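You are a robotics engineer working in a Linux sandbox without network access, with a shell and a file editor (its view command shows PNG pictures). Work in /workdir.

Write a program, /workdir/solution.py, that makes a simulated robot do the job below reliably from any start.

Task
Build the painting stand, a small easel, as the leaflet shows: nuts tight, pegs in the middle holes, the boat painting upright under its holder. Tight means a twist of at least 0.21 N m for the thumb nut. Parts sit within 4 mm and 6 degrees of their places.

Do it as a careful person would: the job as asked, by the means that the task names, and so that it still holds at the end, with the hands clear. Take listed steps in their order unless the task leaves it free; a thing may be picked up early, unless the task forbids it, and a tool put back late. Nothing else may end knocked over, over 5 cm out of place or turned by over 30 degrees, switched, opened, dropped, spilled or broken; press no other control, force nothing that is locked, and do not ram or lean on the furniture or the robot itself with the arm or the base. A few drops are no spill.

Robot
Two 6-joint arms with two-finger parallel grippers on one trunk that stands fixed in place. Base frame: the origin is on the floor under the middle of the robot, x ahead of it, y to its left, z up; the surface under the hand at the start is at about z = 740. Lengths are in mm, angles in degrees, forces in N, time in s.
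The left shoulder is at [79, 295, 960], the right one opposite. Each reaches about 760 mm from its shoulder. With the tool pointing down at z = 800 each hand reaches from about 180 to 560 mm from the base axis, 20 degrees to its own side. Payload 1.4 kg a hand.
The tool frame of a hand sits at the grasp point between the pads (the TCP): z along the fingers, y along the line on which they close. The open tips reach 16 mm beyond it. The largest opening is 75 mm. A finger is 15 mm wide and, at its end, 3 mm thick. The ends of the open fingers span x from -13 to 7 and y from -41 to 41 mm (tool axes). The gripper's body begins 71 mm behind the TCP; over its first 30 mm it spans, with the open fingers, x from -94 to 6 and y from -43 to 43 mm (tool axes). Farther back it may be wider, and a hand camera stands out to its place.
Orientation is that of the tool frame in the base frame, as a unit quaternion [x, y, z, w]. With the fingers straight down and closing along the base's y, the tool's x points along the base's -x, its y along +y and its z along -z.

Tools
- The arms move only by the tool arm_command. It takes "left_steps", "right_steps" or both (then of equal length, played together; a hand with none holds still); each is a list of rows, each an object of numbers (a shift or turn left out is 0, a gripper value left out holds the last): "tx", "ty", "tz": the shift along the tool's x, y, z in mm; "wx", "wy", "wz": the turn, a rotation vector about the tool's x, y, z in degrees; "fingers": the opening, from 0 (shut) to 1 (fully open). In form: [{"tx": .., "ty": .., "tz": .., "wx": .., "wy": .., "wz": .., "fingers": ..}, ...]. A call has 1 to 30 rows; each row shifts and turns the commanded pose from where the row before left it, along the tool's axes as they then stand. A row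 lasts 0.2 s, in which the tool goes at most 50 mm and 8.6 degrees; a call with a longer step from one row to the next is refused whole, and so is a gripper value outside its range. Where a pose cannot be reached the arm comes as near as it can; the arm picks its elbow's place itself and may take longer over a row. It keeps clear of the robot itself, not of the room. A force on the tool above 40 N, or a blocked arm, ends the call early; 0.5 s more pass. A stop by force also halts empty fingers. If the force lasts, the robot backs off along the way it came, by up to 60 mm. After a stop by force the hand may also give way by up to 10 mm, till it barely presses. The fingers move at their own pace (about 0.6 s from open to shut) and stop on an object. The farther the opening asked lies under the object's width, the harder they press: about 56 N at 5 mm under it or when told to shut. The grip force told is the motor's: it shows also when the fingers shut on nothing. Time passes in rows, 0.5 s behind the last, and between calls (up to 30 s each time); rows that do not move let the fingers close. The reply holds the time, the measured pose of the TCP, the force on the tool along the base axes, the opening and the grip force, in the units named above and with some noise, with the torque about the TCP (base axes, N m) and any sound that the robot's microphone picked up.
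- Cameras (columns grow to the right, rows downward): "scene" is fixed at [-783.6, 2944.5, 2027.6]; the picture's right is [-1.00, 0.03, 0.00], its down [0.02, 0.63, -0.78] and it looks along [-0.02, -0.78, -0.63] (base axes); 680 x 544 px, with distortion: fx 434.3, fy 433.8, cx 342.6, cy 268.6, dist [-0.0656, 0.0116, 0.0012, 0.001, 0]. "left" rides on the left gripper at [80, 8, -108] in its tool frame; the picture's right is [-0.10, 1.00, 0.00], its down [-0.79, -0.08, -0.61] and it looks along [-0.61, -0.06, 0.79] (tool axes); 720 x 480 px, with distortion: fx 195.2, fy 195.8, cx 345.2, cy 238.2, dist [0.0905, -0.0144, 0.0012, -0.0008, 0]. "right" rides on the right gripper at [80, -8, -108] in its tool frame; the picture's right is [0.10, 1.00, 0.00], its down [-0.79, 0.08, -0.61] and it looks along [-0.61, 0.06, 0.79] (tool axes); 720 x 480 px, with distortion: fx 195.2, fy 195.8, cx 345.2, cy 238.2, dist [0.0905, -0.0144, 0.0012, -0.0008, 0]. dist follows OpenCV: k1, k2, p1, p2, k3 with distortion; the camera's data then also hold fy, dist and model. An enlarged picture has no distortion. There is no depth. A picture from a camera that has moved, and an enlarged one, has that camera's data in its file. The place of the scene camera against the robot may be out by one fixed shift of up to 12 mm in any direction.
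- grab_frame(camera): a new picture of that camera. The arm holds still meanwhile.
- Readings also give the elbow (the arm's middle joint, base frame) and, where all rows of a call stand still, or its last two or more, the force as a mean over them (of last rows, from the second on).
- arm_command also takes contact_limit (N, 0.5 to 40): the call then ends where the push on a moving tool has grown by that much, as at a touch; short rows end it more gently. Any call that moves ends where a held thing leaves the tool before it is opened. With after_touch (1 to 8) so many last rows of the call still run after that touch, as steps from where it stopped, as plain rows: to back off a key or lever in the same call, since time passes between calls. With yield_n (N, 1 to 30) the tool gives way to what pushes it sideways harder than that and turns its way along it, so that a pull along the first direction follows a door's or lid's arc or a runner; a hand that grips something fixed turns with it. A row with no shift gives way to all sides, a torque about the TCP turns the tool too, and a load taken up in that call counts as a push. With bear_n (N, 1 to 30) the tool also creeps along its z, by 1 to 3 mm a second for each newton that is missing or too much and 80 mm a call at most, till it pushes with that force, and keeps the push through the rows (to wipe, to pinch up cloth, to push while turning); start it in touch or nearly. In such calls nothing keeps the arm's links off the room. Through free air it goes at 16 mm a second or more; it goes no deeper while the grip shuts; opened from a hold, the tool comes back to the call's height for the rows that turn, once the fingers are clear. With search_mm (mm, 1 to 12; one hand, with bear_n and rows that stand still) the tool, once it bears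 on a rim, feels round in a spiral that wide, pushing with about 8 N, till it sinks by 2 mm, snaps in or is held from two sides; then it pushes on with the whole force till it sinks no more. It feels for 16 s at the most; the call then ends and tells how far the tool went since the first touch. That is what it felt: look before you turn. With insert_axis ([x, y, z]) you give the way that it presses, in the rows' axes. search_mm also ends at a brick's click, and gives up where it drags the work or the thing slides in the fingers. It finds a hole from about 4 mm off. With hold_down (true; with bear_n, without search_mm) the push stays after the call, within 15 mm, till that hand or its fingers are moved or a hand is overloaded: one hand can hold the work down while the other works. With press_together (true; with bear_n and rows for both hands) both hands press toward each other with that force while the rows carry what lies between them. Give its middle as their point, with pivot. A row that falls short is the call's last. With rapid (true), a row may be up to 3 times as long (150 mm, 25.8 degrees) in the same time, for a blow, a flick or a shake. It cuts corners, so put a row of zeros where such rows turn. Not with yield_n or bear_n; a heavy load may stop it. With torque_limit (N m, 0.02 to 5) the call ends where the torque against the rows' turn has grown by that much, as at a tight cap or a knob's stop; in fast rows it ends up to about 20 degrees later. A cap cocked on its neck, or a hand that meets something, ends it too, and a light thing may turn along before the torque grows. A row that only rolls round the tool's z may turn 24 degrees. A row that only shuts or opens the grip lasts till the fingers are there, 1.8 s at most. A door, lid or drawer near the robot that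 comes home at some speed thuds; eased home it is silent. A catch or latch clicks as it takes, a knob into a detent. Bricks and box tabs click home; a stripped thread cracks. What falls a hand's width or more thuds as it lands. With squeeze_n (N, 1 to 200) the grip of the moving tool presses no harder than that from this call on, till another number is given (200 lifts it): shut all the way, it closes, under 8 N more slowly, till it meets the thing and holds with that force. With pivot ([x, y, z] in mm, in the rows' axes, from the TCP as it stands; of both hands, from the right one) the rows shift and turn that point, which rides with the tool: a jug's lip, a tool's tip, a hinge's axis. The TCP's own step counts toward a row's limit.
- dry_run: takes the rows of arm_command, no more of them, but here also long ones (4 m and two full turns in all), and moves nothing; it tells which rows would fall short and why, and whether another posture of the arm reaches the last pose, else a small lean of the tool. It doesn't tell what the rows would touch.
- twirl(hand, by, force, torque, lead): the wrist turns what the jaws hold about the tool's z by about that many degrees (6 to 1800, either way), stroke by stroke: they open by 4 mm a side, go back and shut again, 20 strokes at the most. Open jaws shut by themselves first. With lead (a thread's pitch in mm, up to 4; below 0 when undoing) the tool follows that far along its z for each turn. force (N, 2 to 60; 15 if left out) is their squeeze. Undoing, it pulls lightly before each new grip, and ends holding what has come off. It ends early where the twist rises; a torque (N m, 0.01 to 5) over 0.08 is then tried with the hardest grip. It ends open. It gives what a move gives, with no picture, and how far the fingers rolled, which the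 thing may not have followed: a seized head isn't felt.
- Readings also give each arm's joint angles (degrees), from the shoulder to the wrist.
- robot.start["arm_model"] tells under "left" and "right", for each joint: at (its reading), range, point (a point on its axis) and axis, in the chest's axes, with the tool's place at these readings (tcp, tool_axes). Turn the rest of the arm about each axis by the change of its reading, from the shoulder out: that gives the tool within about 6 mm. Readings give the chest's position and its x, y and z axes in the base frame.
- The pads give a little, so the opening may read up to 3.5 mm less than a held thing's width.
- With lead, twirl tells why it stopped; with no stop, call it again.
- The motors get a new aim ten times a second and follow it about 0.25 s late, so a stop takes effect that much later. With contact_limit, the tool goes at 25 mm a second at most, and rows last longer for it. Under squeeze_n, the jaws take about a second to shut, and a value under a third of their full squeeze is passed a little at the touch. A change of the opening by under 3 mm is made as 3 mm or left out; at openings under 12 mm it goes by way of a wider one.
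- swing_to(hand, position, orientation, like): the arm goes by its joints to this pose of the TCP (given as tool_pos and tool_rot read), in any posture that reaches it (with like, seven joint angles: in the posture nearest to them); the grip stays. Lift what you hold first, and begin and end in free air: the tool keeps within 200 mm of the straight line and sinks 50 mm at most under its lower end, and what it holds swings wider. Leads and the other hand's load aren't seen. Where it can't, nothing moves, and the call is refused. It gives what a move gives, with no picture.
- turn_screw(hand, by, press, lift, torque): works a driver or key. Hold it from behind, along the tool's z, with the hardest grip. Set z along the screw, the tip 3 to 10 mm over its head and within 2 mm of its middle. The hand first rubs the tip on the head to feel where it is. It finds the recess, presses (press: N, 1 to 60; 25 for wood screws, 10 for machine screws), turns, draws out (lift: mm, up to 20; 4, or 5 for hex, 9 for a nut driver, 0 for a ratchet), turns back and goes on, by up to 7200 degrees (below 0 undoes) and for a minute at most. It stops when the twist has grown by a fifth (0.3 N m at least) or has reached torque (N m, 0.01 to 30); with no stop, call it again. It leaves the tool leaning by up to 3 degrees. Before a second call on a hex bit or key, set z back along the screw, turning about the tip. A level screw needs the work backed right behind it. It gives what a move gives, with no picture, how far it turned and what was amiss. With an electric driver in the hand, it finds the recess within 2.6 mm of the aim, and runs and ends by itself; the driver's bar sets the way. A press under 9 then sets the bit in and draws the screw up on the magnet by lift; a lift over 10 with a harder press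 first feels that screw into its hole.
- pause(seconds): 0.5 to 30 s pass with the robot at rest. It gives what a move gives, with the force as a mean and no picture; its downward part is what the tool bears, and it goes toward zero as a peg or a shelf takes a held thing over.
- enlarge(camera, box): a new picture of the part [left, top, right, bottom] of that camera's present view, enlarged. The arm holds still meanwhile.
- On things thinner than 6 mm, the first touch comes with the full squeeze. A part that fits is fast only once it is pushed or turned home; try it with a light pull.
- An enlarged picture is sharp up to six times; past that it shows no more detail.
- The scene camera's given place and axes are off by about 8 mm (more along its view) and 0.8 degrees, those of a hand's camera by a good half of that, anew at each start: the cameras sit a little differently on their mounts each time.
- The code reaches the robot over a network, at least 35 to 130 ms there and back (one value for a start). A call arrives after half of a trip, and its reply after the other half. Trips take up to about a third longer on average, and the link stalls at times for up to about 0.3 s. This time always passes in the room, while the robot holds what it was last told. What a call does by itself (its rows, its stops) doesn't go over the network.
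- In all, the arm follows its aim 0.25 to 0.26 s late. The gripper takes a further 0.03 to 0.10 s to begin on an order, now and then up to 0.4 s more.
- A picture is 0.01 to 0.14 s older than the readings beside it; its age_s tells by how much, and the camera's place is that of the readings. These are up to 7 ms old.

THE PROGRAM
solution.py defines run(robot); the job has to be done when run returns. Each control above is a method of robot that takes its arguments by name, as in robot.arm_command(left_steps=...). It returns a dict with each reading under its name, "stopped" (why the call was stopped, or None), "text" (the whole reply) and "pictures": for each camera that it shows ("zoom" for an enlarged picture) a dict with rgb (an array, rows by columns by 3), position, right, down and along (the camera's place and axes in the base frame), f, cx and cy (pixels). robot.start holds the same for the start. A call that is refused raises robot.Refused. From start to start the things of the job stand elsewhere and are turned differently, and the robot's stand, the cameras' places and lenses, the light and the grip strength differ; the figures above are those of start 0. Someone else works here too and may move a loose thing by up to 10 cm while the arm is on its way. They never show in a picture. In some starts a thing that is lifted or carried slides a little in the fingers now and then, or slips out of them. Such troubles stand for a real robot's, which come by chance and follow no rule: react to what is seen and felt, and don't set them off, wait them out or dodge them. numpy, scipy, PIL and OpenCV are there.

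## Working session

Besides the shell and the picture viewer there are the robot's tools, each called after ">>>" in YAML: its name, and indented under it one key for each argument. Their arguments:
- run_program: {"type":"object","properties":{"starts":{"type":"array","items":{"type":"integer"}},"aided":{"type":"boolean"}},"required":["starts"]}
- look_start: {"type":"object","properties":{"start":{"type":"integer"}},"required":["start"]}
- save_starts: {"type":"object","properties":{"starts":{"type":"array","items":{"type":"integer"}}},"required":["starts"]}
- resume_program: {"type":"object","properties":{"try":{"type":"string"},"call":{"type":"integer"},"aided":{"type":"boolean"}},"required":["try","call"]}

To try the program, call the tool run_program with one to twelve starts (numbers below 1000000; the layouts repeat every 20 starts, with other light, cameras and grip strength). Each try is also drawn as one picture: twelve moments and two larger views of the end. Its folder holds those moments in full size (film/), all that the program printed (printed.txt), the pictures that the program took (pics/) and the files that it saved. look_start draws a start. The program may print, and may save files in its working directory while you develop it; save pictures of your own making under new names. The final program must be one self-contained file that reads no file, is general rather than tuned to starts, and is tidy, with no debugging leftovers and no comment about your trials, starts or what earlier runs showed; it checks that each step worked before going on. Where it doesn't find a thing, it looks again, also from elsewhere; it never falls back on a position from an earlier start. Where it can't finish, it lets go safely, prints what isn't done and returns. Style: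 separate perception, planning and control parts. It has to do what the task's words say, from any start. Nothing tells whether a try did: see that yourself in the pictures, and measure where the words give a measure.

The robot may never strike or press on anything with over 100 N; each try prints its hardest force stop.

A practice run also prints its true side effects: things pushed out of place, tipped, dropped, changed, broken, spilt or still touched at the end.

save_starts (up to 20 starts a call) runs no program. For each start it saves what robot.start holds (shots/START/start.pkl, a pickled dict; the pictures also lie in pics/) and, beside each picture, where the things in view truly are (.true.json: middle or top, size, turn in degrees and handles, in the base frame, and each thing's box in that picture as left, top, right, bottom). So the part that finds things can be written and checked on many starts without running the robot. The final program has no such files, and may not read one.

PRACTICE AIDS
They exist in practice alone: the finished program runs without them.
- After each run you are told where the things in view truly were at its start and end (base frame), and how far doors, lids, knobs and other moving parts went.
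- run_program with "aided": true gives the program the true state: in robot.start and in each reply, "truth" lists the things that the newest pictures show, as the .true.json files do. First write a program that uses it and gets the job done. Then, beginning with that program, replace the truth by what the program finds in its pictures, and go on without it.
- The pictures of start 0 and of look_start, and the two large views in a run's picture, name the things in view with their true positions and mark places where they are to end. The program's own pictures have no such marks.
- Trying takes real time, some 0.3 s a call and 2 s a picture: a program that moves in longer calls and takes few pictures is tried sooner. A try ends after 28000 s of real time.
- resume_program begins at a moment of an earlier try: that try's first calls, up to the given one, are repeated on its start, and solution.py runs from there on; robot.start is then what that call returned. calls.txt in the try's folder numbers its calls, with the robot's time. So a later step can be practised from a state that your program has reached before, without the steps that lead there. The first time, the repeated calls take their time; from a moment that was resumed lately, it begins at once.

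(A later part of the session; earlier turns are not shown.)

```bash
cd /workdir && cat src/50_scene.py src/64_steps.py src/66_spots.py src/20_kit.py
```

```text
# =============================================================================
# Perception: the things on the table and in the hands
# =============================================================================

def row_of(xs, y):
    return np.c_[xs, np.full(len(xs), y)]


PAINTING_SIGNS = [("dark", 30, row_of((-40, -15, 15, 40), -15), True), ("dark", 5, row_of((-40, 0, 40), -34), True),
                  ("dark", 5, row_of((-40, 0, 40), -47), False), ("paper", 160, row_of((-50, -20, 10), -8), True),
                  *(("sea", 42, row_of((46 * s, 52 * s, 58 * s), -8), True) for s in (-1, 1)),
                  *(("sea", 42, row_of((72 * s, 76 * s), -8), False) for s in (-1, 1))]
LEAFLET_SIGNS = [*(("paper", z, row_of(np.arange(160, 205, 11) * s, z * 0.36 - 96), True) for s in (-1, 1) for z in (12, 60)),
                 *(("paper", 0, row_of(np.arange(20, 205, 36) * s, -106), False) for s in (-1, 1)),
                 *(("paper", 12, row_of((220 * s, 226 * s), -94), False) for s in (-1, 1))]
KIT = ["painting", "mast", "upright", "upright", "rail", "ledge", "peg rack", "holder", "nut", "nut"]


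@functools.lru_cache(maxsize=None)
def signs(kind, rest):
    special = {"painting": PAINTING_SIGNS, "leaflet": LEAFLET_SIGNS}
    return special.get(kind.name) or signature(kind.shape, kind.rests[rest])


def on_table(pose, mm, degrees):
    """The covariance of a part that is known to rest on the table, though not quite where."""
    return doubt((mm, mm, 0.3), (0.15, 0.15, degrees), inv(pose) @ shift(*pose[:2, 3], TABLE))


def in_fingers(thing, mm, degrees):
    """The covariance of a held part that may have slid and turned between the pads."""
    return doubt((mm, 0.2, mm), (0.4, degrees, 0.4), inv(thing.place.pose) @ shift(*PAD))


def wider_doubt(thing):
    """The covariance of a part that does not show where it is due. Only a small one can lie askew on the table."""
    if thing.place.carrier:
        return in_fingers(thing, 7, 5)
    if thing.aloft:
        return doubt(7, 3, shift(*thing.shape.middle))
    return on_table(thing.pose, 8, 3) + doubt(1.5, min((210 / thing.shape.size.max()) ** 2, 8), shift(*thing.shape.middle))


class Thing:
    def __init__(self, kind, pose, covariance):
        self.kind, self.shape, self.sightings = kind, kind.shape, 0
        self.place = Place(pose, covariance)

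    @property
    def pose(self):
        return self.place.carrier.tool() @ self.place.pose if self.place.carrier else self.place.pose

    @property
    def middle(self):
        return apply(self.pose, self.shape.middle)

    @property
    def corners(self):
        return apply(self.pose, self.shape.corners)

    @property
    def height(self):
        """How high it stands on the table, if it is one of the tall things."""
        return self.shape.size[2] if self.kind.name in ("base", "painting", "leaflet") else 0

    @property
    def raised(self):
        """Whether it is on a stand of its own, like the painting in the slot of its rest."""
        return self.kind.raised > 0 and self.corners[:, 2].min() > TABLE + 3

    @property
    def aloft(self):
        """Whether it is well off the table, as on the easel."""
        return self.corners[:, 2].min() > TABLE + 16

    def footing(self):
        """Which of its ways of resting it is in, and at what pose on the table."""
        spots = [(k, self.pose @ same @ inv(rest)) for k, rest in enumerate(self.kind.rests) for same in self.kind.alike]
        rest, spot = max(spots, key=lambda each: each[1][2, 2] - abs(each[1][2, 3] - TABLE) / 100)
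        return rest, shift(*spot[:2, 3], TABLE) @ turn(Z, heading(spot[:3, 0]))


class Scene:
    def __init__(self, arms):
        self.estimator = Estimator(arms)
        self.things, self.lost, self.table_rim = [], [], None

    def named(self, name):
        return [thing for thing in self.things if thing.kind.name == name]

    def bodies(self, but=()):
        return [(thing.shape, thing.pose) for thing in self.things if thing not in but]

    def obstacles(self, but=()):
        """The bodies, and the room in which a lost thing that is tall may now stand."""
        return self.bodies(but) + [(Shape([box((-170, 170), (-170, 170), (0, thing.height + 6))]), shift(*thing.middle[:2], TABLE))
                                   for thing in self.lost if thing.height]

    def add(self, thing):
        self.things.append(thing)
        self.estimator.track(thing.place)

    def remove(self, thing):
        self.things.remove(thing)
        self.estimator.forget(thing.place)

    def lose(self, thing):
        """A thing is not where it was believed to be; it has to be looked for."""
        self.put(thing, thing.pose, doubt(0, 0))
        self.remove(thing)
        self.lost.append(thing)

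    def put(self, thing, pose, covariance, carrier=None):
        self.estimator.forget(thing.place)
        thing.place = Place(pose, covariance, carrier)
        self.estimator.track(thing.place)

    def loosen(self, thing, covariance):
        """It may have shifted by so much since it was last seen."""
        self.estimator.loosen(thing.place, covariance)

    def see_fingers(self, shot):
        """Learn from a picture of its own fingers how a camera sits."""
        fit = fit_part(shot, gripper(shot.widths[shot.arm])[0], shot.tools[shot.arm], doubt(4, 0.8))
        if fit.found > 0.4:
            self.estimator.update(shot, {Place(np.eye(4), doubt(0, 0), shot.arm): fit})

    def fit(self, shot, thing, wider=0):
        shot.refresh()
        covariance = self.estimator.expected(shot, thing.place) + doubt(0.5, 0.3, shift(*thing.shape.middle)) + wider
        others = [(other.shape, other.place.pose_in(shot)) for other in self.things if other is not thing]
        return fit_part(shot, thing.shape, thing.place.pose_in(shot), covariance, shot.robot + others)

    def sight(self, shot, *things, least=0.4):
        """Correct the places of things by a picture; one that does not show where due is sought
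        a little farther off. Returns whether the picture shows them all."""
        fits = {}
        for thing in things:
            fit = self.fit(shot, thing)
            enough = least - 0.1 * min(fit.count / 400, 1)
            if fit.count >= 40 and fit.found < enough:
                wider = wider_doubt(thing)
                refit = self.fit(shot, thing, wider)
                if refit.count >= 40 and refit.found > max(enough + 0.05, fit.found + 0.15):
                    self.loosen(thing, wider)
                    fit = refit
            if fit.count >= 12 and fit.found >= enough:
                fits[thing.place] = fit
                thing.sightings += 1
        if fits:
            self.estimator.update(shot, fits)
        return len(fits) == len(things)

    def best_shots(self, shots, thing):
        """Those of the shots that show most of a thing, the largest picture of it first."""
        worth = {}
        for shot in shots:
            points = apply(thing.pose, thing.shape.skin)
            pixels = shot.project(points)
            shown = cv2.remap(shot.materials["open"], pixels[None].astype(np.float32), None, cv2.INTER_LINEAR).mean()
            if shown > 0.5:
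                worth[shot] = shown ** 2 * shot.f[0] / np.linalg.norm(points.mean(0) - shot.pose[:3, 3])
        return sorted(worth, key=worth.get, reverse=True)

    def crowds(self, thing):
        """Whether a thing would lie inside one that is known."""
        inner = apply(thing.pose, (thing.shape.skin + thing.shape.middle) / 2)
        return any((other.shape.distance(apply(inv(other.pose), inner), 5) < 1).mean() > 0.15
                   for other in self.things if other.kind.name != thing.kind.name + " rest")

    def find(self, chart, kind, rests=(0,), mm=3.0, tries=4):
        """The likeliest thing of this kind in the chart that is not yet known, or None."""
        guesses = [(score, pose @ kind.rests[rest]) for rest in rests
                   for score, pose in chart.candidates(signs(kind, rest), kind.period(kind.rests[rest]))]
        guesses.sort(key=lambda guess: -guess[0])
        things = [(score, Thing(kind, pose, on_table(pose, mm, 4))) for score, pose in guesses if score > 0.2]
        things = list(itertools.islice(((score, thing) for score, thing in things
                                        if not self.crowds(thing) and self.best_shots(chart.views, thing)), tries))
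        best, most = None, 0.45
        for score, thing in things:
            if score > 0.55 * things[0][0]:
                fits = [self.fit(shot, thing) for shot in self.best_shots(chart.views, thing)[:2]]
                found = np.mean([fit.found for fit in fits])
                if found > 0.35 and (2 * found + score) / 3 > most:
                    best, most = thing, (2 * found + score) / 3
        return best

    def adopt(self, thing, shots):
        """Take in a thing that was found. Parts and the rests on which they come count as things of their own."""
        self.add(thing)
        shots = self.best_shots(shots, thing)
        for shot in shots:
            self.sight(shot, thing, least=0.5)
        if thing.kind.name == "peg rack":
            self.remove(thing)
            for name, pose in [("peg rest", thing.pose), *(("peg", thing.pose @ pose) for pose in RACKED)]:
                self.add(Thing(KINDS[name], pose, on_table(pose, 1.5, 2)))
        if thing.raised:
            kind, spot = KINDS[thing.kind.name + " rest"], thing.footing()[1]
            for stale in self.named(kind.name):
                self.remove(stale)
            stands = [Thing(kind, spot @ pose, on_table(spot @ pose, 1.5, 2)) for pose in thing.kind.stands]
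            self.add(max(stands, key=lambda stand: sum(self.fit(shot, stand).found for shot in shots[:2])))

    def find_base(self, shots):
        """Find the base in the shot that shows it best, and learn the arms' errors from all shots of it."""
        kind = KINDS["base"]
        charts = [Chart([shot], (160, -400), (760, 400)) for shot in shots]
        for chart in sorted(charts, key=lambda chart: -chart.candidates(signs(kind, 0), count=1)[0][0]):
            base, first = self.find(chart, kind, mm=8), chart.views[0]
            if base:
                self.add(base)
                self.loosen(base, on_table(base.pose, 25, 4))
                for shot in sorted(self.best_shots(shots, base), key=lambda shot: (shot is not first, shot.arm is not first.arm)):
                    self.sight(shot, base, least=0.5)
                return base
        return None

    def find_rest(self, shots):
        """Find the leaflet, the other parts and the rim of the table."""
        leaflet = self.find(Chart(shots, (90, -560), (930, 560)), KINDS["leaflet"])
        if leaflet:
            self.adopt(leaflet, shots)
        for name in KIT:
            thing = self.find(Chart(shots), KINDS[name])
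            if thing:
                self.adopt(thing, shots)
            else:
                self.lost.append(Thing(KINDS[name], self.named("base")[0].pose, doubt(0, 0)))
        chart = Chart(shots)
        self.table_rim = ConvexHull(chart.grid[ndimage.binary_opening(chart.layer("table", 0) > 0.7, iterations=4)]).equations

    def find_lost(self, thing, shots):
        """Find a lost thing, whichever way up it lies. Returns whether the shots show it."""
        found = self.find(Chart(shots), thing.kind, range(len(thing.kind.rests)))
        if found:
            thing.place = found.place
            self.lost.remove(thing)
            self.adopt(thing, shots)
        return found is not None

    def inland(self, points):
        """How far inside the table's rim the outermost of these points lies."""
        return -(points[..., :2] @ self.table_rim[:, :2].T + self.table_rim[:, 2]).max((-1, -2))

    def lies_there(self, shot, thing):
        """Whether the colours in a shot leave no doubt that a thing lies where it is believed to."""
        if thing.kind.name == "painting" or (thing.kind.name == "nut" and self.fit(shot, thing).found > 0.6):
            return True                           # the painting's edge has no colours, and a nut may shine like the table
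        (rest, spot), reach = thing.footing(), thing.shape.size.max() / 2 + 30
        shot.refresh()
        chart = Chart([shot], spot[:2, 3] - reach, spot[:2, 3] + reach, unseen=1.0)
        return chart.score(signs(thing.kind, rest), spot) > 0.3


# =============================================================================
# Planning: where each part belongs, in the easel's own axes
# =============================================================================

class Seat:
    """A part's place on the easel. It goes in against the way, pushed with up to force. The points in
    tips lead; they meet the easel when the part is still as far out as depths tells. A loose part is only
    laid on, coming from the front. A part that is screwed on gets its first twist as it comes, and stays
    out by what the thread has yet to draw. Once let go, a part may sag."""

    def __init__(self, kind, pose, way, tips, depths, force, loose=False, leans=(0,), twist=0, thread=0.0, sag=np.eye(4)):
        self.kind, self.pose, self.way = KINDS[kind], BEAM @ pose, BEAM[:3, :3] @ way
        self.tips, self.depths, self.force = apply(self.pose, np.reshape(tips, (-1, 3))), depths, force
        self.loose, self.leans, self.twist, self.thread, self.sag = loose, leans, twist, thread, sag
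        self.entry = self.way * (depths[0] + 12) - 12 * loose * BEAM[:3, 1]

    def goal(self, easel):
        poses = [easel @ self.pose @ turn(X, lean) @ same for lean in self.leans for same in self.kind.alike]
        merits = np.repeat(-0.1 * np.abs(self.leans), len(self.kind.alike))
        return Goal(poses, easel[:3, :3] @ self.entry, merits, self.twist)

    def out(self, mm):
        return shift(*self.way * mm)


UPRIGHT_TOP = 190 - SOCKET_DEPTH
HOLE = 75 - SOCKET_DEPTH
ENDS = [(-SPAN, 0, 0), (SPAN, 0, 0)]
DROOP = about(BEAM @ shift(0, -9.5, HOLE), turn(X, 3))      # the pegs have play in their holes
SIDES = {"left": -SPAN, "right": SPAN}
SEATS = {
    **{f"{side} upright": Seat("upright", shift(x, -0.5, -SOCKET_DEPTH), Z, (0, 0, 0), [SOCKET_DEPTH], 6) for side, x in SIDES.items()},
    "rail": Seat("rail", shift(0, -0.5, UPRIGHT_TOP), Z, ENDS, [21], 5),
    **{f"{side} nut": Seat("nut", shift(x, -0.5, UPRIGHT_TOP + 14), Z, (0, 0, 0), [7], 4, twist=60, thread=5.7) for side, x in SIDES.items()},
    "mast": Seat("mast", shift(0, -0.5, -SOCKET_DEPTH), Z, (0, 0, 0), [UPRIGHT_TOP + 14 + SOCKET_DEPTH, SOCKET_DEPTH], 6),
    **{f"{side} peg": Seat("peg", shift(x, -67.5, HOLE) @ LYING, -Y, 75 * Z, [17], 4, sag=DROOP) for side, x in SIDES.items()},
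    "ledge": Seat("ledge", shift(0, -32.5, HOLE - 1.9), Z, ENDS, [12], 3, loose=True, leans=(0, 4, 8), sag=DROOP),
    "painting": Seat("painting", shift(0, -20.5, HOLE + 18.1), Z, [(-65, 0, 0), (65, 0, 0)], [9], 3, loose=True),
    "holder": Seat("holder", shift(0, -11.5, HOLE + 191.1), Z, (0, 11, 7), [37], 4)}


# =============================================================================
# Planning: free spots on the table
# =============================================================================

STAYING = ("leaflet", "painting", "painting rest", "peg", "peg rest")     # not to be moved out of the way
CLEAR = 12.0                                      # mm that the base needs all round


def elbow_room(scene, thing, poses, reach=120.0, taken=()):
    """How far a thing at each of these poses stays from the others, from the (shape, pose)
    places that are taken, and inside the table's rim."""
    points = apply(poses, thing.shape.points)
    room = np.minimum(scene.inland(points) + 20, reach)
    flat = np.concatenate([points, points * (1, 1, 0) + (0, 0, TABLE + 10)], 1)
    for shape, pose in [*scene.bodies(but=(thing,)), *taken]:
        room = np.minimum(room, shape.distance(apply(inv(pose), flat), reach).min(1))
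    return room


def stops_for(scene, thing, rest=None, taken=(), count=8):
    """(pose, merit) for laying a thing down on its way: a few well spread spots, in all turns."""
    x, y = (a.ravel() for a in np.meshgrid(np.arange(250, 541, 36), np.arange(-460, 461, 40)))
    rest, stops = thing.kind.rests[thing.kind.raised] if rest is None else rest, []
    for yaw in range(0, thing.kind.period(rest), 30):
        poses = shift(x, y, TABLE) @ turn(Z, yaw) @ rest
        room = elbow_room(scene, thing, poses, 70, taken)
        merit = np.where(room > 22, room / 25 - np.abs(x - 400) / 150 - np.abs(np.abs(y) - 230) / 300, -np.inf)
        for _ in range(count):
            k = merit.argmax()
            if np.isfinite(merit[k]):
                stops.append((poses[k], merit[k]))
                merit[np.hypot(x - x[k], y - y[k]) < 110] = -np.inf
    return sorted(stops, key=lambda stop: -stop[1])


def beside(sites, thing):
    """How far a thing lies from the ground that the base covers at each of these sites."""
    points = apply(inv(sites), apply(thing.pose, thing.shape.points))[..., :2]
    return np.linalg.norm(np.maximum(np.abs(points) - BASE.size[:2] / 2, 0), axis=-1).min(-1)


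def ease(hands, sites, seat, tilt):
    """The leeway of the joints at a seat, for a part that was picked with the tool tilted so far at most."""
    tools = grasps(seat.kind)[0]
    tools = shift(*seat.entry) @ seat.pose @ tools[tools[:, 2, 2] < -math.cos(math.radians(tilt))]
    return np.max([leeway(hand.solve(sites[:, None] @ tools)).max(1) for hand in hands], axis=0)


def site_merit(scene, hands, sites):
    """How well the base would stand at each site: facing the robot, its top within reach, with room around it."""
    merit = sum(np.minimum(ease(hands, sites, SEATS[name], tilt) - 12, 0) for name, tilt in (("rail", 31), ("holder", 41)))
    merit -= np.abs(wrap(np.degrees(np.arctan2(sites[:, 1, 0], sites[:, 0, 0])) + 90)) / 8
    merit -= np.abs(sites[:, 0, 3] - 355) / 25 + np.abs(sites[:, 1, 3]) / 60
    for thing in scene.things:
        room = beside(sites, thing)
        if thing.kind.name in STAYING:
            merit -= np.where(room < CLEAR, 100, np.maximum(70 - room, 0) / 15)
        elif thing.kind.name != "base":
            merit -= np.where(room < CLEAR, 3, np.maximum(40 - room, 0) / 20)
    return merit


def building_sites(scene, hands):
    """Sites for the base and their merits, the best first."""
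    x, y, yaw = (a.ravel() for a in np.meshgrid(np.arange(325, 396, 14), np.arange(-180, 181, 15), np.arange(-104, -75, 7)))
    sites = shift(x, y, TABLE) @ turn(Z, yaw)
    merit = site_merit(scene, hands, sites)
    order = np.argsort(-merit)
    return sites[order], merit[order]


# =============================================================================
# The kit. A part's x is the easel's width, its -y the front and its z is up.
# =============================================================================

TABLE = 740.0
BEAM = shift(0, -9.3, 65.4) @ turn(X, -8)        # the top of the base's beam; the easel's own axes
FRONT = turn(X, 90)                              # a face that looks to the front
DOWN = turn(Y, 180)
SPAN, SOCKET_DEPTH = 100.0, 40.0


def stick(width, depth, levels):
    """A bar along z; levels are (z, how much narrower it is there on each side)."""
    return Solid(np.vstack([oblong(width - 2 * less, depth - 2 * less) + z * Z for z, less in levels]))


def both(solid):
    return [solid, Solid(solid.corners * (-1, 1, 1), solid.tone)]


BASE = Shape(
    [*both(box((85, 115), (-110, 110), (3, 19.7))),
     box((-85, 85), (-102.9, -75.2), (6, 16.8), "dark"), box((-85, 85), (70.2, 100.5), (5.1, 16.4)),
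     box((-125, 125), (-20.2, 20.2), (-51.5, 0), at=BEAM)],
    [(oblong(24, 18), BEAM @ shift(-SPAN, -0.5)), (oblong(24, 18), BEAM @ shift(SPAN, -0.5)),
     (oblong(30, 12), BEAM @ shift(0, -0.5))])
UPRIGHT = Shape([stick(24, 18, [(0, 1.5), (2.5, 0), (190, 0)]), rod(2.9, (190, 211), "steel", 12)],
                [(ring(4.1, 12), turn(Z, face) @ shift(0, -9, z) @ FRONT) for z in (50, 75, 100) for face in (0, 180)])
RAIL = Shape([box((-118, 118), (-12, 12), (0, 14))],
             [(ring(4.7, 12), shift(x, 0, 14)) for x in (-SPAN, SPAN)] + [(oblong(30.5, 13.6), shift(z=14))])
NUT = Shape([rod(14, (4, 14), "brass", 20), rod(8, (0, 4), "brass", 12)], [(ring(3, 12), shift(z=14))])
MAST = Shape([stick(30, 12, [(0, 3), (6, 0), (304, 0), (310, 3)])])
PEG = Shape([rod(10, (0, 11.6)), rod(6.1, (11.6, 58)), rod(4.1, (58, 75), sides=12)])
LEDGE = Shape([box((-125, 125), (-22, 22), (8, 20)), box((-125, 125), (-22, -17), (20, 29), "dark"),
               box((-125, 125), (-5.8, -1), (20, 23.7)),
               *both(box((81.7, 92.8), (-21, 14.7), (0, 8))), *both(box((107.5, 119), (-21, 14.7), (0, 8)))])
PAINTING = Shape([box((-65, 65), (-8, 8), (0, 180), "canvas")])
HOLDER = Shape([box((-28, 28), (-26, 26), (7, 22.6)), box((-28, 28), (-26, -21), (0, 7), "dark"),
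                box((-28, 28), (21, 26), (0, 7))], [(oblong(31, 12.6), shift(0, 11, 22.6))])
PEG_REST = Shape([box((-50, 50), (-18, 18), (0, 11.5), "dark"),
                  *(rib for x in (21.4, 36.6) for rib in both(box((x, x + 3), (-18, 18), (11.5, 17.8), "dark")))])
PAINTING_REST = Shape([box((-50, 50), (-40, 40), (0, 5.5), "dark"),
                       *(box((-50, 50), (9.5 * s, 20.5 * s), (5.5, 30), "dark") for s in (-1, 1))])
LEAFLET = Shape([Solid([(x, y, z) for x in (-210, 210) for y, z in ((-96, 0), (38, 265), (96, 0))], "paper")])

LYING = turn(X, -90)                             # the length along y, the front up
ROUND = [turn(Z, angle) for angle in range(0, 360, 30)]
RACKED = [shift(x, -32.3, 18) @ LYING for x in (-30.5, 30.5)]


class Kind:
    """A sort of part: its shape, the turns in which it can rest on the table, the poses that bring
    it onto itself, how high the first of those turns have it on a stand, and where that may be under it."""

    def __init__(self, name, shape, turns=(np.eye(4),), alike=(np.eye(4),), raised=(), stands=()):
        self.name, self.shape, self.alike, self.raised, self.stands = name, shape, list(alike), len(raised), stands
        self.rests = []
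        for turned, height in itertools.zip_longest(turns, raised, fillvalue=0):
            corners = apply(turned, shape.corners)
            self.rests.append(shift(*height * Z - corners.min(0) - np.ptp(corners, axis=0) * (0.5, 0.5, 0)) @ turned)

    def period(self, rest):
        """After what turn on the table it looks the same again."""
        turns = [about(rest, same) for same in self.alike]
        return min(round(heading(T[:3, 0])) % 360 or 360 for T in turns if T[2, 2] > 0.99)


def lying(*rolls):
    return [LYING @ turn(Z, roll) for roll in rolls]


KINDS = {kind.name: kind for kind in (
    Kind("base", BASE),
    Kind("leaflet", LEAFLET),
    Kind("painting", PAINTING, [np.eye(4)] * 2, raised=[6], stands=[np.eye(4)]),
    Kind("painting rest", PAINTING_REST, alike=ROUND[::6]),
    Kind("mast", MAST, lying(0, 90), [a @ b for a in ROUND[::6] for b in (np.eye(4), shift(z=310) @ DOWN)]),
    Kind("ledge", LEDGE, [turn(X, angle) for angle in (0, 90, -90, 170)]),
    Kind("rail", RAIL, [turn(X, 0), turn(X, 90)], ROUND[::6]),
    Kind("upright", UPRIGHT, lying(0, 90), ROUND[::6]),
    Kind("holder", HOLDER, [turn(X, 0), DOWN, turn(X, 90), turn(X, -90), turn(Y, 90), turn(Y, -90)]),
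    Kind("peg rack", PEG_REST.joined(PEG, RACKED[0]).joined(PEG, RACKED[1])),
    Kind("peg rest", PEG_REST, alike=ROUND[::6]),
    Kind("peg", PEG, [LYING, turn(X, -101), turn(X, -95.3)], ROUND, [8, 8], [shift(x, -7) for x in (-30.5, 30.5)]),
    Kind("nut", NUT, [turn(X, 0), DOWN], ROUND))}
```

```bash
cd /workdir && cat dev/t12.py; cat build.sh; cat dev/harness.py 2>/dev/null | head -150; ls dev
```

```text
def run(robot):
    import sys, contextlib
    buf = open('log.txt', 'w')
    try:
        with contextlib.redirect_stdout(buf): job(robot, loud=list(SEATS))
    finally:
        buf.close()
        print(''.join(l[:110].rstrip()+'\n' for l in open('log.txt') if l.startswith(('Trouble', 'NOT', 'BUILT', 'result hold', 'result paint','   gap'))))
        T = robot.grab_frame(camera='scene').get('truth')
        if T: print([(t['name'].split()[-1], t['tilt']) for t in T if t['centre'][2] > 800])
#!/bin/bash
cd /workdir
cat src/*.py > lib.py
if [ -n "$1" ]; then cat lib.py dev/harness.py $1 > solution.py; else cp lib.py solution.py; fi
python3 -c "import ast;ast.parse(open('solution.py').read())"


# ---------------------------------------------------------------- dev harness
import pickle, glob, time, os, io
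np.set_printoptions(precision=1, suppress=True, linewidth=170)
_G = globals()
class Proxy:
    def __init__(s, robot):
        s._r, s.n, s.start, s.Refused, s.t, s.truth, s.last = robot, 0, robot.start, robot.Refused, robot.start.get('time_s'), None, None
    def __getattr__(s, name):
        def call(**k):
            s.n += 1
            r = getattr(s._r, name)(**k); s.last = r
            s.t = r.get('time_s', s.t)
            if r.get('truth'): s.truth = r['truth']
            if r.get('stopped'): print(f'  [{s.n}] stopped:', str(r['stopped'])[:160])
            return r
        return call
def _ids():
    d = {id(v): ('g', k) for k, v in _G.items() if (isinstance(v, type) and v.__module__ == Proxy.__module__) or isinstance(v, Shape)}
    d.update({id(v): ('k', k) for k, v in KINDS.items()}); d.update({id(v): ('s', k) for k, v in SEATS.items()})
    return d
def dump(obj, f):
    ids = _ids()
    class P(pickle.Pickler):
        def persistent_id(s, o): return ('r', 0) if type(o) is Proxy else ids.get(id(o))
    with open(f, 'wb') as h: P(h).dump(obj)
def undump(f, robot=None):
    class U(pickle.Unpickler):
        def persistent_load(s, p): return robot if p[0] == 'r' else {'g': _G, 'k': KINDS, 's': SEATS}[p[0]][p[1]]
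    with open(f, 'rb') as h: return U(h).load()
def cp(w, name):
    r = w.robot.pause(seconds=0.5)
    dump((w, w.robot.n, name), f"cp_{r['time_s']:.1f}_{r['left_tool_pos'][0]:.1f}.pkl"); print(f'CP {name} call={w.robot.n} t={r["time_s"]:.0f}')
def resume(robot):
    R = Proxy(robot)
    if not R.start.get('time_s'): return R, None, None
    def key(f):
        t, x = map(float, os.path.basename(f)[3:-4].split('_'))
        return (round(abs(t - R.start['time_s']) / 1.5) + round(abs(x - R.start['left_tool_pos'][0]) / 3), -os.path.getmtime(f))
    f = min(glob.glob("/workdir/runs/*/cp_*.pkl"), key=key); print('resume', f[14:], key(f)[0])
    w, R.n, name = undump(f, R)
    for h in w.hands: h.read(R.start); h.slipped = False; h.bound = ()
    return R, w, name
def overlay(shot, items, f):
    im = np.ascontiguousarray(shot.rgb[..., ::-1]).copy()
    for (shape, pose, others), c in zip(items, ((0, 255, 0), (255, 0, 255), (255, 255, 0))):
        o = Outline(shot, shape, pose, others)
        for p, t in zip(o.pixels, o.along):
            cv2.line(im, tuple(((p - t * 1.2) * 16).astype(int)), tuple(((p + t * 1.2) * 16).astype(int)), c, 1, cv2.LINE_AA, 4)
    cv2.imwrite(f, im)
VERB = [1]; _k = [0]
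_fit = Scene.fit; _sight = Scene.sight; _upd = Estimator.update; LOG = []
def _f(s, shot, thing, *a):
    f = _fit(s, shot, thing, *a); _fs.append((thing, thing.place.pose_in(shot), f)); return f
_fs = []; _sur = [0]
def _u(e, shot, fits):
    _sur[0] = _upd(e, shot, fits); return _sur[0]
def _s(s, shot, *things, **k):
    _fs.clear(); _sur[0] = -1; shot.refresh(); cam = shot.pose; ok = _sight(s, shot, *things, **k)
    if VERB[0]:
        _k[0] += 1; o = f"  s{_k[0]} {shot.arm.name[0]}"; items = []
        for thing, before, f in _fs:
            d = to_step(inv(before @ shift(*thing.shape.middle)) @ f.pose @ shift(*thing.shape.middle))
            o += f" {thing.kind.name}{'*' if thing.place.carrier else ''} {f.found:.2f}/{f.count} {d}"
            items.append((thing.shape, shot.pose @ inv(cam) @ f.pose, shot.robot + [(o.shape, o.place.pose_in(shot)) for o in s.things if o is not thing]))
        print(o, f'x{_sur[0]:.0f}', '' if ok else 'NO'); overlay(shot, items, f's{_k[0]}.jpg')
    return ok
Scene.fit, Scene.sight, Estimator.update = _f, _s, _u
_agree = Chart.score
def _sc(s, *a):
    v = _agree(s, *a)
    if VERB[0] and v < 0.75: print(f'  colours {v:.2f}')
    return v
Chart.score = _sc
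def quiet(fn):
    def f(*a, **k):
        v = VERB[0]; VERB[0] = 0
        try: return fn(*a, **k)
        finally: VERB[0] = v
    return f
Worker.survey = quiet(Worker.survey)
_take = Worker.take
def _t(w, move):
    thing = move.thing; T = thing.pose @ move.pick
    print(f'[{w.robot.n}] take {thing.kind.name} {move.hand.name} m={move.merit:.1f} last={move.last} at {T[:3,3].round()} z={(T[:3,2]*10).round()} w={move.width} skew={gap(move.pick,move.tool)[1]:.0f}')
    _take(w, move)
    if VERB[0]: print('  width', move.hand.width)
Worker.take = _t
def _tell(cls, name):
    fn = getattr(cls, name)
    def f(w, *a, **k):
        print(f'[{w.robot.n}] {name}', *[x.kind.name + str(x.middle.round()) for x in a if isinstance(x, Thing)]); return fn(w, *a, **k)
    setattr(cls, name, f)
for _n in ('search', 'drag', 'put_away'): _tell(Worker, _n)
_play = Hand.play
def _p(h, *a, **k):
    r = _play(h, *a, **k)
    with open('lead.txt', 'a') as f: print(h.side, *h.q.round(2), *(h.aim - h.q).round(2), *h.force, *h.torque, int('left_mean force' in h.robot.last), file=f)
    return r
Hand.play = _p
import traceback
def job(robot, skip=(), loud=(), until=None, verb=1):
    R, w, name = resume(robot)
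    w = w or Builder(R)
    steps = [("survey", w.survey), ("base", w.set_up), ("gather", w.gather), *((n, functools.partial(w.fit, s)) for n, s in SEATS.items())]
    if name: steps = steps[[n for n, _ in steps].index(name) + 1:]
    for n, step in steps:
        if n in skip: continue
        VERB[0] = 2 if n in loud else verb
        if not persist(w, step, w.recover, 7): print('NOT DONE', n); break
        if n == 'survey': print([(t.kind.name, *t.middle[:2].round().astype(int).tolist()) for t in w.scene.things], 'lost', [t.kind.name for t in w.scene.lost]) if verb else 0
        cp(w, n)
        if n == until: return
    else: print('BUILT')
    persist(w, w.stand_back, lambda: None, 3)
bp.py
cal1.py
cal2.py
cal3.py
cal4.py
d0.py
d1.py
d2.py
d3.py
e1.py
ed.py
f1.py
harness.py
k.py
k1.py
kin0.py
lay.py
m1.py
m2.py
m3.py
m4.py
m5.py
meas_base.py
meas_base2.py
o1.py
o2.py
o3.py
o4.py
off.py
p1.py
p2.py
p3.py
p4.py
p5.py
p6.py
p7.py
r2.py
reach1.py
sim.py
t1.py
t10.py
t11.py
t12.py
t2.py
t3.py
t4.py
t5.py
t6.py
t7.py
t8.py
t9.py
util.py
```

```bash
cd /workdir/runs/045_start66 && awk '/CP left peg/{f=1} /CP mast/{f=1} f' log.txt | cut -c1-170 | head -50
```

```text
CP mast call=1359 t=1979
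[1359] take peg right m=11.0 last=False at [ 317. -272.  769.] z=[  2.   0. -10.] w=20.0 skew=0
  s149 r peg 0.59/107 [ 0.8  2.1 -1.  -0.5  0.8  0. ] x3 
  s150 r peg* 0.56/110 [-1.3  0.2  1.5  0.6 -2.3 -0. ] x5 
  width 18.7
  s151 r peg* 0.32/111 [0.1 0.7 0.9 0.2 0.  0. ] peg* 0.32/111 [0.1 0.8 1.  0.2 0.  0. ] x-1 NO
  s152 r peg 0.30/124 [ 1.2  1.9 -1.8 -0.4 -0.3 -0. ] peg 0.30/124 [ 1.2  1.6 -2.  -0.6 -0.3 -1.7] x-1 NO
Trouble: the peg is not where it was
  s153 l base 0.56/796 [ 1.2 -2.   0.9  0.6  0.   0.4] x2 
[1382] search peg[ 466. -260.  748.]
  s154 r peg 0.57/94 [ 1.4  1.2 -1.5  0.5 -0.6 -0.1] x2 
  s155 r peg 0.67/78 [ 1.1 -0.4  1.2  0.2  0.  -0.1] x1 
[1387] take peg right m=9.5 last=True at [ 467. -304.  762.] z=[-0.  4. -9.] w=20.0 skew=0
  s156 r peg 0.24/106 [ 0.2  1.6  1.2 -0.4  0.2  0.1] peg 0.24/105 [ 0.2  1.7  1.4 -0.4  0.4  1.4] x-1 NO
Trouble: the peg is not where it was
  s157 l base 0.56/798 [-0.2  0.1  0.2  0.2  0.1  0. ] x0 
[1396] search peg[ 467. -262.  748.]
  s158 r peg 0.59/96 [ 0.   0.8 -1.9  0.3 -0.4 -0. ] x1 
  s159 r peg 0.66/77 [-0.5 -0.   0.5  0.1 -0.2  0.1] x0 
[1401] take peg right m=9.5 last=True at [ 468. -304.  762.] z=[-0.  4. -9.] w=20.0 skew=0
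  s160 r peg 0.24/107 [-1.4  1.2  1.3 -0.4 -0.1  0. ] peg 0.24/104 [-1.3 -0.4 -1.1 -1.3 -0.3 -6.2] x-1 NO
Trouble: the peg is not where it was
  s161 l base 0.55/797 [-0.5  0.5  0.4  0.1  0.   0. ] x0 
[1410] search peg[ 468. -262.  748.]
  s162 r peg 0.61/95 [ 0.3  0.9 -2.7  0.3 -0.5 -0. ] x2 
  s163 r peg 0.66/77 [-1.5 -0.4  1.5  0.2 -0.1  0.2] x2 
[1415] take peg right m=9.5 last=True at [ 468. -304.  762.] z=[-0.  4. -9.] w=20.0 skew=0
  s164 r peg 0.25/105 [-0.9  1.1  1.9 -0.4  0.2  0.1] peg 0.24/106 [-0.9  1.   1.7 -0.5  0.1  0.5] x-1 NO
Trouble: the peg is not where it was
  s165 l base 0.55/798 [-0.3  0.   0.2  0.1  0.   0.1] x0 
[1424] search peg[ 468. -262.  748.]
  s166 r peg 0.59/97 [ 2.   0.3 -1.9  0.4 -0.5 -0.1] x2 
  s167 r peg 0.65/77 [ 0.4 -0.3  1.1  0.2 -0.1 -0. ] x1 
[1429] take peg right m=9.5 last=True at [ 467. -304.  762.] z=[-0.  4. -9.] w=20.0 skew=0
  s168 r peg 0.24/107 [-0.1  1.   1.6 -0.4  0.2  0. ] peg 0.24/107 [-0.1  1.   1.6 -0.5  0.2  0.6] x-1 NO
Trouble: the peg is not where it was
  s169 l base 0.56/796 [-0.4  0.4 -0.   0.   0.   0. ] x0 
[1438] search peg[ 467. -262.  748.]
  s170 r peg 0.62/96 [-0.5  0.7 -2.2  0.3 -0.5 -0. ] x1 
  s171 r peg 0.66/77 [ 1.1 -0.3  0.2  0.   0.1 -0.1] x1 
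[1443] take peg right m=9.5 last=True at [ 468. -304.  762.] z=[-0.  4. -9.] w=20.0 skew=0
  s172 r peg 0.23/107 [-1.7  0.7  1.5 -0.6  0.   0. ] peg 0.23/107 [-1.6 -0.1  0.2 -1.1 -0.1 -2.4] x-1 NO
Trouble: the peg is not where it was
  s173 l base 0.56/797 [ 0.4 -0.1  0.1 -0.  -0.  -0.1] x0 
[1452] search peg[ 468. -263.  748.]
  s174 r peg 0.59/96 [ 0.6  0.7 -1.6  0.3 -0.6 -0.1] x1 
  s175 r peg 0.64/76 [-0.8  0.   0.4  0.  -0.   0.1] x0 
[1457] take peg right m=9.5 last=True at [ 469. -303.  762.] z=[-0.  4. -9.] w=20.0 skew=0
  s176 r peg 0.24/106 [-2.   0.7  1.1 -0.7  0.2  0. ] peg 0.24/107 [-2.   0.6  0.8 -0.8  0.2 -0. ] x-1 NO
Trouble: the peg is not where it was
```

```bash
cd /workdir/runs/045_start60 && awk '/CP right upright/{f=1} f' log.txt | grep -v '^    \[' | cut -c1-190 | head -80
```

```text
CP right upright call=143 t=226
[143] take rail left m=8.6 last=True at [501. 323. 761.] z=[-0.  3. -9.] w=24.0 skew=0
  s23 l rail 0.60/287 [ 1.3 -0.9 -0.5  0.   0.   0.1] x0 
  colours 0.56
  s24 l rail* 0.50/210 [-0.6  0.2  0.  -0.1  0.   0. ] x0 
  width 23.0
  s25 l rail* 0.31/163 [ 0.1  0.1 -0.2 -0.  -0.2  0.2] rail* 0.31/161 [ 2.   0.5  0.5 -0.1 -2.7  1.1] x-1 NO
  s26 l base 0.79/211 [ 1.1  1.4 -1.7  0.3  0.   0.2] rail* 0.32/164 [ 0.   0.1 -0.2 -0.  -0.1  0.2] rail* 0.32/162 [ 2.   0.5  0.5 -0.2 -2.6  1.1] x1 NO
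  s27 r base 0.57/326 [ 2.7  3.2 -0.1 -0.5  0.4  0. ] rail* 0.81/223 [ 2.3  2.7  0.3  1.7  0.1 -0. ] x9 
  s28 r base 0.60/662 [ 1.5 -2.  -0.4  0.1  0.1  0.3] rail* 0.33/207 [-0.6  0.4 -1.4 -0.2 -0.   0.7] rail* 0.34/207 [-1.1  1.  -1.5 -0.2  0.   0.8] x7 NO
  s29 r base 0.59/286 [-1.   1.6 -1.1 -0.3 -0.3  0. ] rail* 0.71/190 [-1.3  1.6  0.3  0.2 -0.3  0.2] x15 
  s30 l rail* 0.48/152 [-2.1 -0.5  3.  -0.3  3.4 -1. ] x7 
  s31 l base 0.71/242 [ 0.1 -0.7 -0.5  0.4  0.2 -0.1] rail* 0.48/143 [-0.1  0.   0.   0.   0.1 -0.1] x1 
  pushed 3.6 
  s32 r base 0.55/460 [ 0.6 -0.1 -0.4 -0.3 -0.2  0.3] rail* 0.45/190 [ 1.8  0.1 -2.2 -1.6 -3.   0.1] x50 
  s33 r base 0.48/799 [ 0.8 -0.8  0.1 -0.2 -0.8  0.1] rail* 0.41/219 [ 0.2  0.8 -4.   0.4 -1.6  1.2] x59 
  s34 l rail* 0.37/138 [-0.5  0.   0.6 -0.1  0.5 -0.3] x1 
  s35 l base 0.57/256 [ 5.1 -1.3 -1.2  0.6 -0.5  0.3] rail* 0.42/137 [-0.2 -0.1 -0.2 -0.   0.5 -0.1] x6 
  pushed 2.2 astray
  s36 l base 0.76/218 [ 0.1  2.6 -1.3 -0.2 -0.1  0.4] rail* 0.33/152 [-0.2  1.2  1.7 -0.1 -0.3  0.5] rail* 0.30/145 [-2.8  1.2  0.8 -0.  -1.4  0.3] x3 NO
  s37 r base 0.71/327 [-4.2 -0.9  2.  -0.6  0.2 -0.2] rail* 0.82/207 [ 2.   1.  -0.7 -0.7 -1.6 -0.2] x19 
  s38 r base 0.54/762 [ 1.1 -0.7 -0.7  0.1 -0.4 -0.3] rail* 0.31/216 [ 0.1 -0.1 -2.6  0.3 -0.5  0.5] rail* 0.33/216 [-0.7  0.6 -2.9  0.6 -0.4  0.7] x3 NO
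  s39 r base 0.60/292 [ 0.9  1.6 -0.7  0.1 -0.1 -0.1] rail* 0.70/191 [ 1.4  0.8 -0.2  0.7 -0.6  0.4] x9 
  s40 l rail* 0.39/138 [-1.2  0.6  0.4 -0.1  1.2 -0.1] x1 
  s41 l base 0.57/258 [ 5.  -2.2 -1.   0.3 -0.7  0.2] rail* 0.43/138 [-0.1  0.1 -0.  -0.1  0.2 -0. ] x5 
  pushed 2.3 astray
  s42 l base 0.77/209 [ 0.1  0.7 -1.1  0.1 -0.2 -0.2] rail* 0.28/149 [-0.  -0.1  1.2  0.  -0.4 -0.1] rail* 0.34/164 [ 1.2  0.  -3.1 -0.1 -3.1  0.8] x0 NO
  s43 r base 0.68/324 [-5.2  0.9  1.9 -0.4  0.6  0.1] rail* 0.75/141 [ 1.   1.4 -0.4 -0.1 -1.6 -0. ] x20 
  s44 r base 0.52/774 [ 0.6 -0.4 -0.4  0.  -0.2 -0. ] rail* 0.31/219 [ 0.1  0.1 -2.1  0.4 -0.5  0.5] rail* 0.32/218 [-0.6  0.8 -2.4  0.6 -0.5  0.6] x1 NO
  s45 r base 0.60/299 [ 1.   1.6 -0.6  0.2 -0.  -0. ] rail* 0.70/193 [ 1.7  0.9 -0.1  0.8 -0.6  0.3] x10 
  s46 l rail* 0.44/139 [-1.   0.2  0.3  0.   1.5 -0.2] x1 
  s47 l base 0.58/259 [ 5.6 -2.  -1.2  0.2 -0.7  0.2] rail* 0.45/138 [-0.1  0.1  0.   0.   0.1 -0. ] x5 
  pushed 2.4 astray
  s48 l base 0.75/210 [-0.   1.7 -0.9  0.2 -0.2  0.2] rail* 0.36/151 [-0.1  0.1  0.1  0.1  0.2  0. ] rail* 0.31/160 [ 0.   0.4 -2.3 -0.  -3.1  0.7] x1 NO
  s49 r base 0.69/320 [-5.3  0.2  1.9 -0.4  0.6 -0.3] rail* 0.76/142 [ 1.7  1.  -0.4 -0.1 -1.7 -0.1] x24 
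  s50 r base 0.47/785 [ 1.4  0.  -0.5 -0.1 -0.2 -0.1] rail* 0.36/214 [-0.1  0.5 -2.4  1.  -0.4  0.7] x15 
  s51 l rail* 0.42/136 [-1.1  0.6  0.7  0.1  1.2 -0.4] x2 
  s52 l base 0.58/259 [ 5.5 -0.6 -1.6  0.1 -0.8  0.5] rail* 0.44/137 [-0.   0.  -0.   0.1  0.1 -0.1] x5 
  pushed 2.1 astray
  s53 l base 0.79/210 [ 0.8 -1.1 -0.5  0.1 -0.4 -0.2] rail* 0.32/149 [-0.1 -0.2  0.1  0.1  0.2 -0.1] rail* 0.32/165 [ 1.4  0.  -3.2 -0.1 -3.4  0.8] x1 NO
  s54 r base 0.59/706 [-4.   0.4  0.5  0.4  1.  -0.6] rail* 0.32/203 [ 1.1  1.7 -1.9  0.1 -1.4  0.7] rail* 0.33/203 [ 1.4  1.5 -1.9  0.1 -1.5  0.7] x6 NO
  s55 r base 0.53/334 [-1.9  1.  -0.5 -0.1 -0.1 -0.3] rail* 0.69/206 [ 1.6  0.3 -0.9  0.4 -1.6 -0.3] x25 
  s56 r base 0.59/306 [ 0.4  1.6  0.4 -0.2 -0.7  0.3] rail* 0.71/151 [-0.1  1.1  1.3  0.3 -1.1  0.8] x21 
  s57 l rail* 0.39/150 [-0.9  0.3  0.7 -0.5  0.3  0.1] x1 
  s58 l base 0.59/256 [ 4.5 -1.7 -1.4  0.  -1.5  0.4] rail* 0.37/138 [-0.1  0.1 -0.2 -0.1  0.3  0. ] x11 
  pushed 3.0 
Trouble: the rail will not go in
[321] put_away
Trouble: there is no spot for the rail
[322] put_away
Trouble: there is no spot for the rail
[323] put_away
Trouble: there is no spot for the rail
[324] put_away
Trouble: there is no spot for the rail
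[325] put_away
Trouble: there is no spot for the rail
[326] put_away
Trouble: there is no spot for the rail
NOT DONE rail
[327] put_away
Trouble: there is no spot for the rail
[328] put_away
Trouble: there is no spot for the rail
[329] put_away
Trouble: there is no spot for the rail
```

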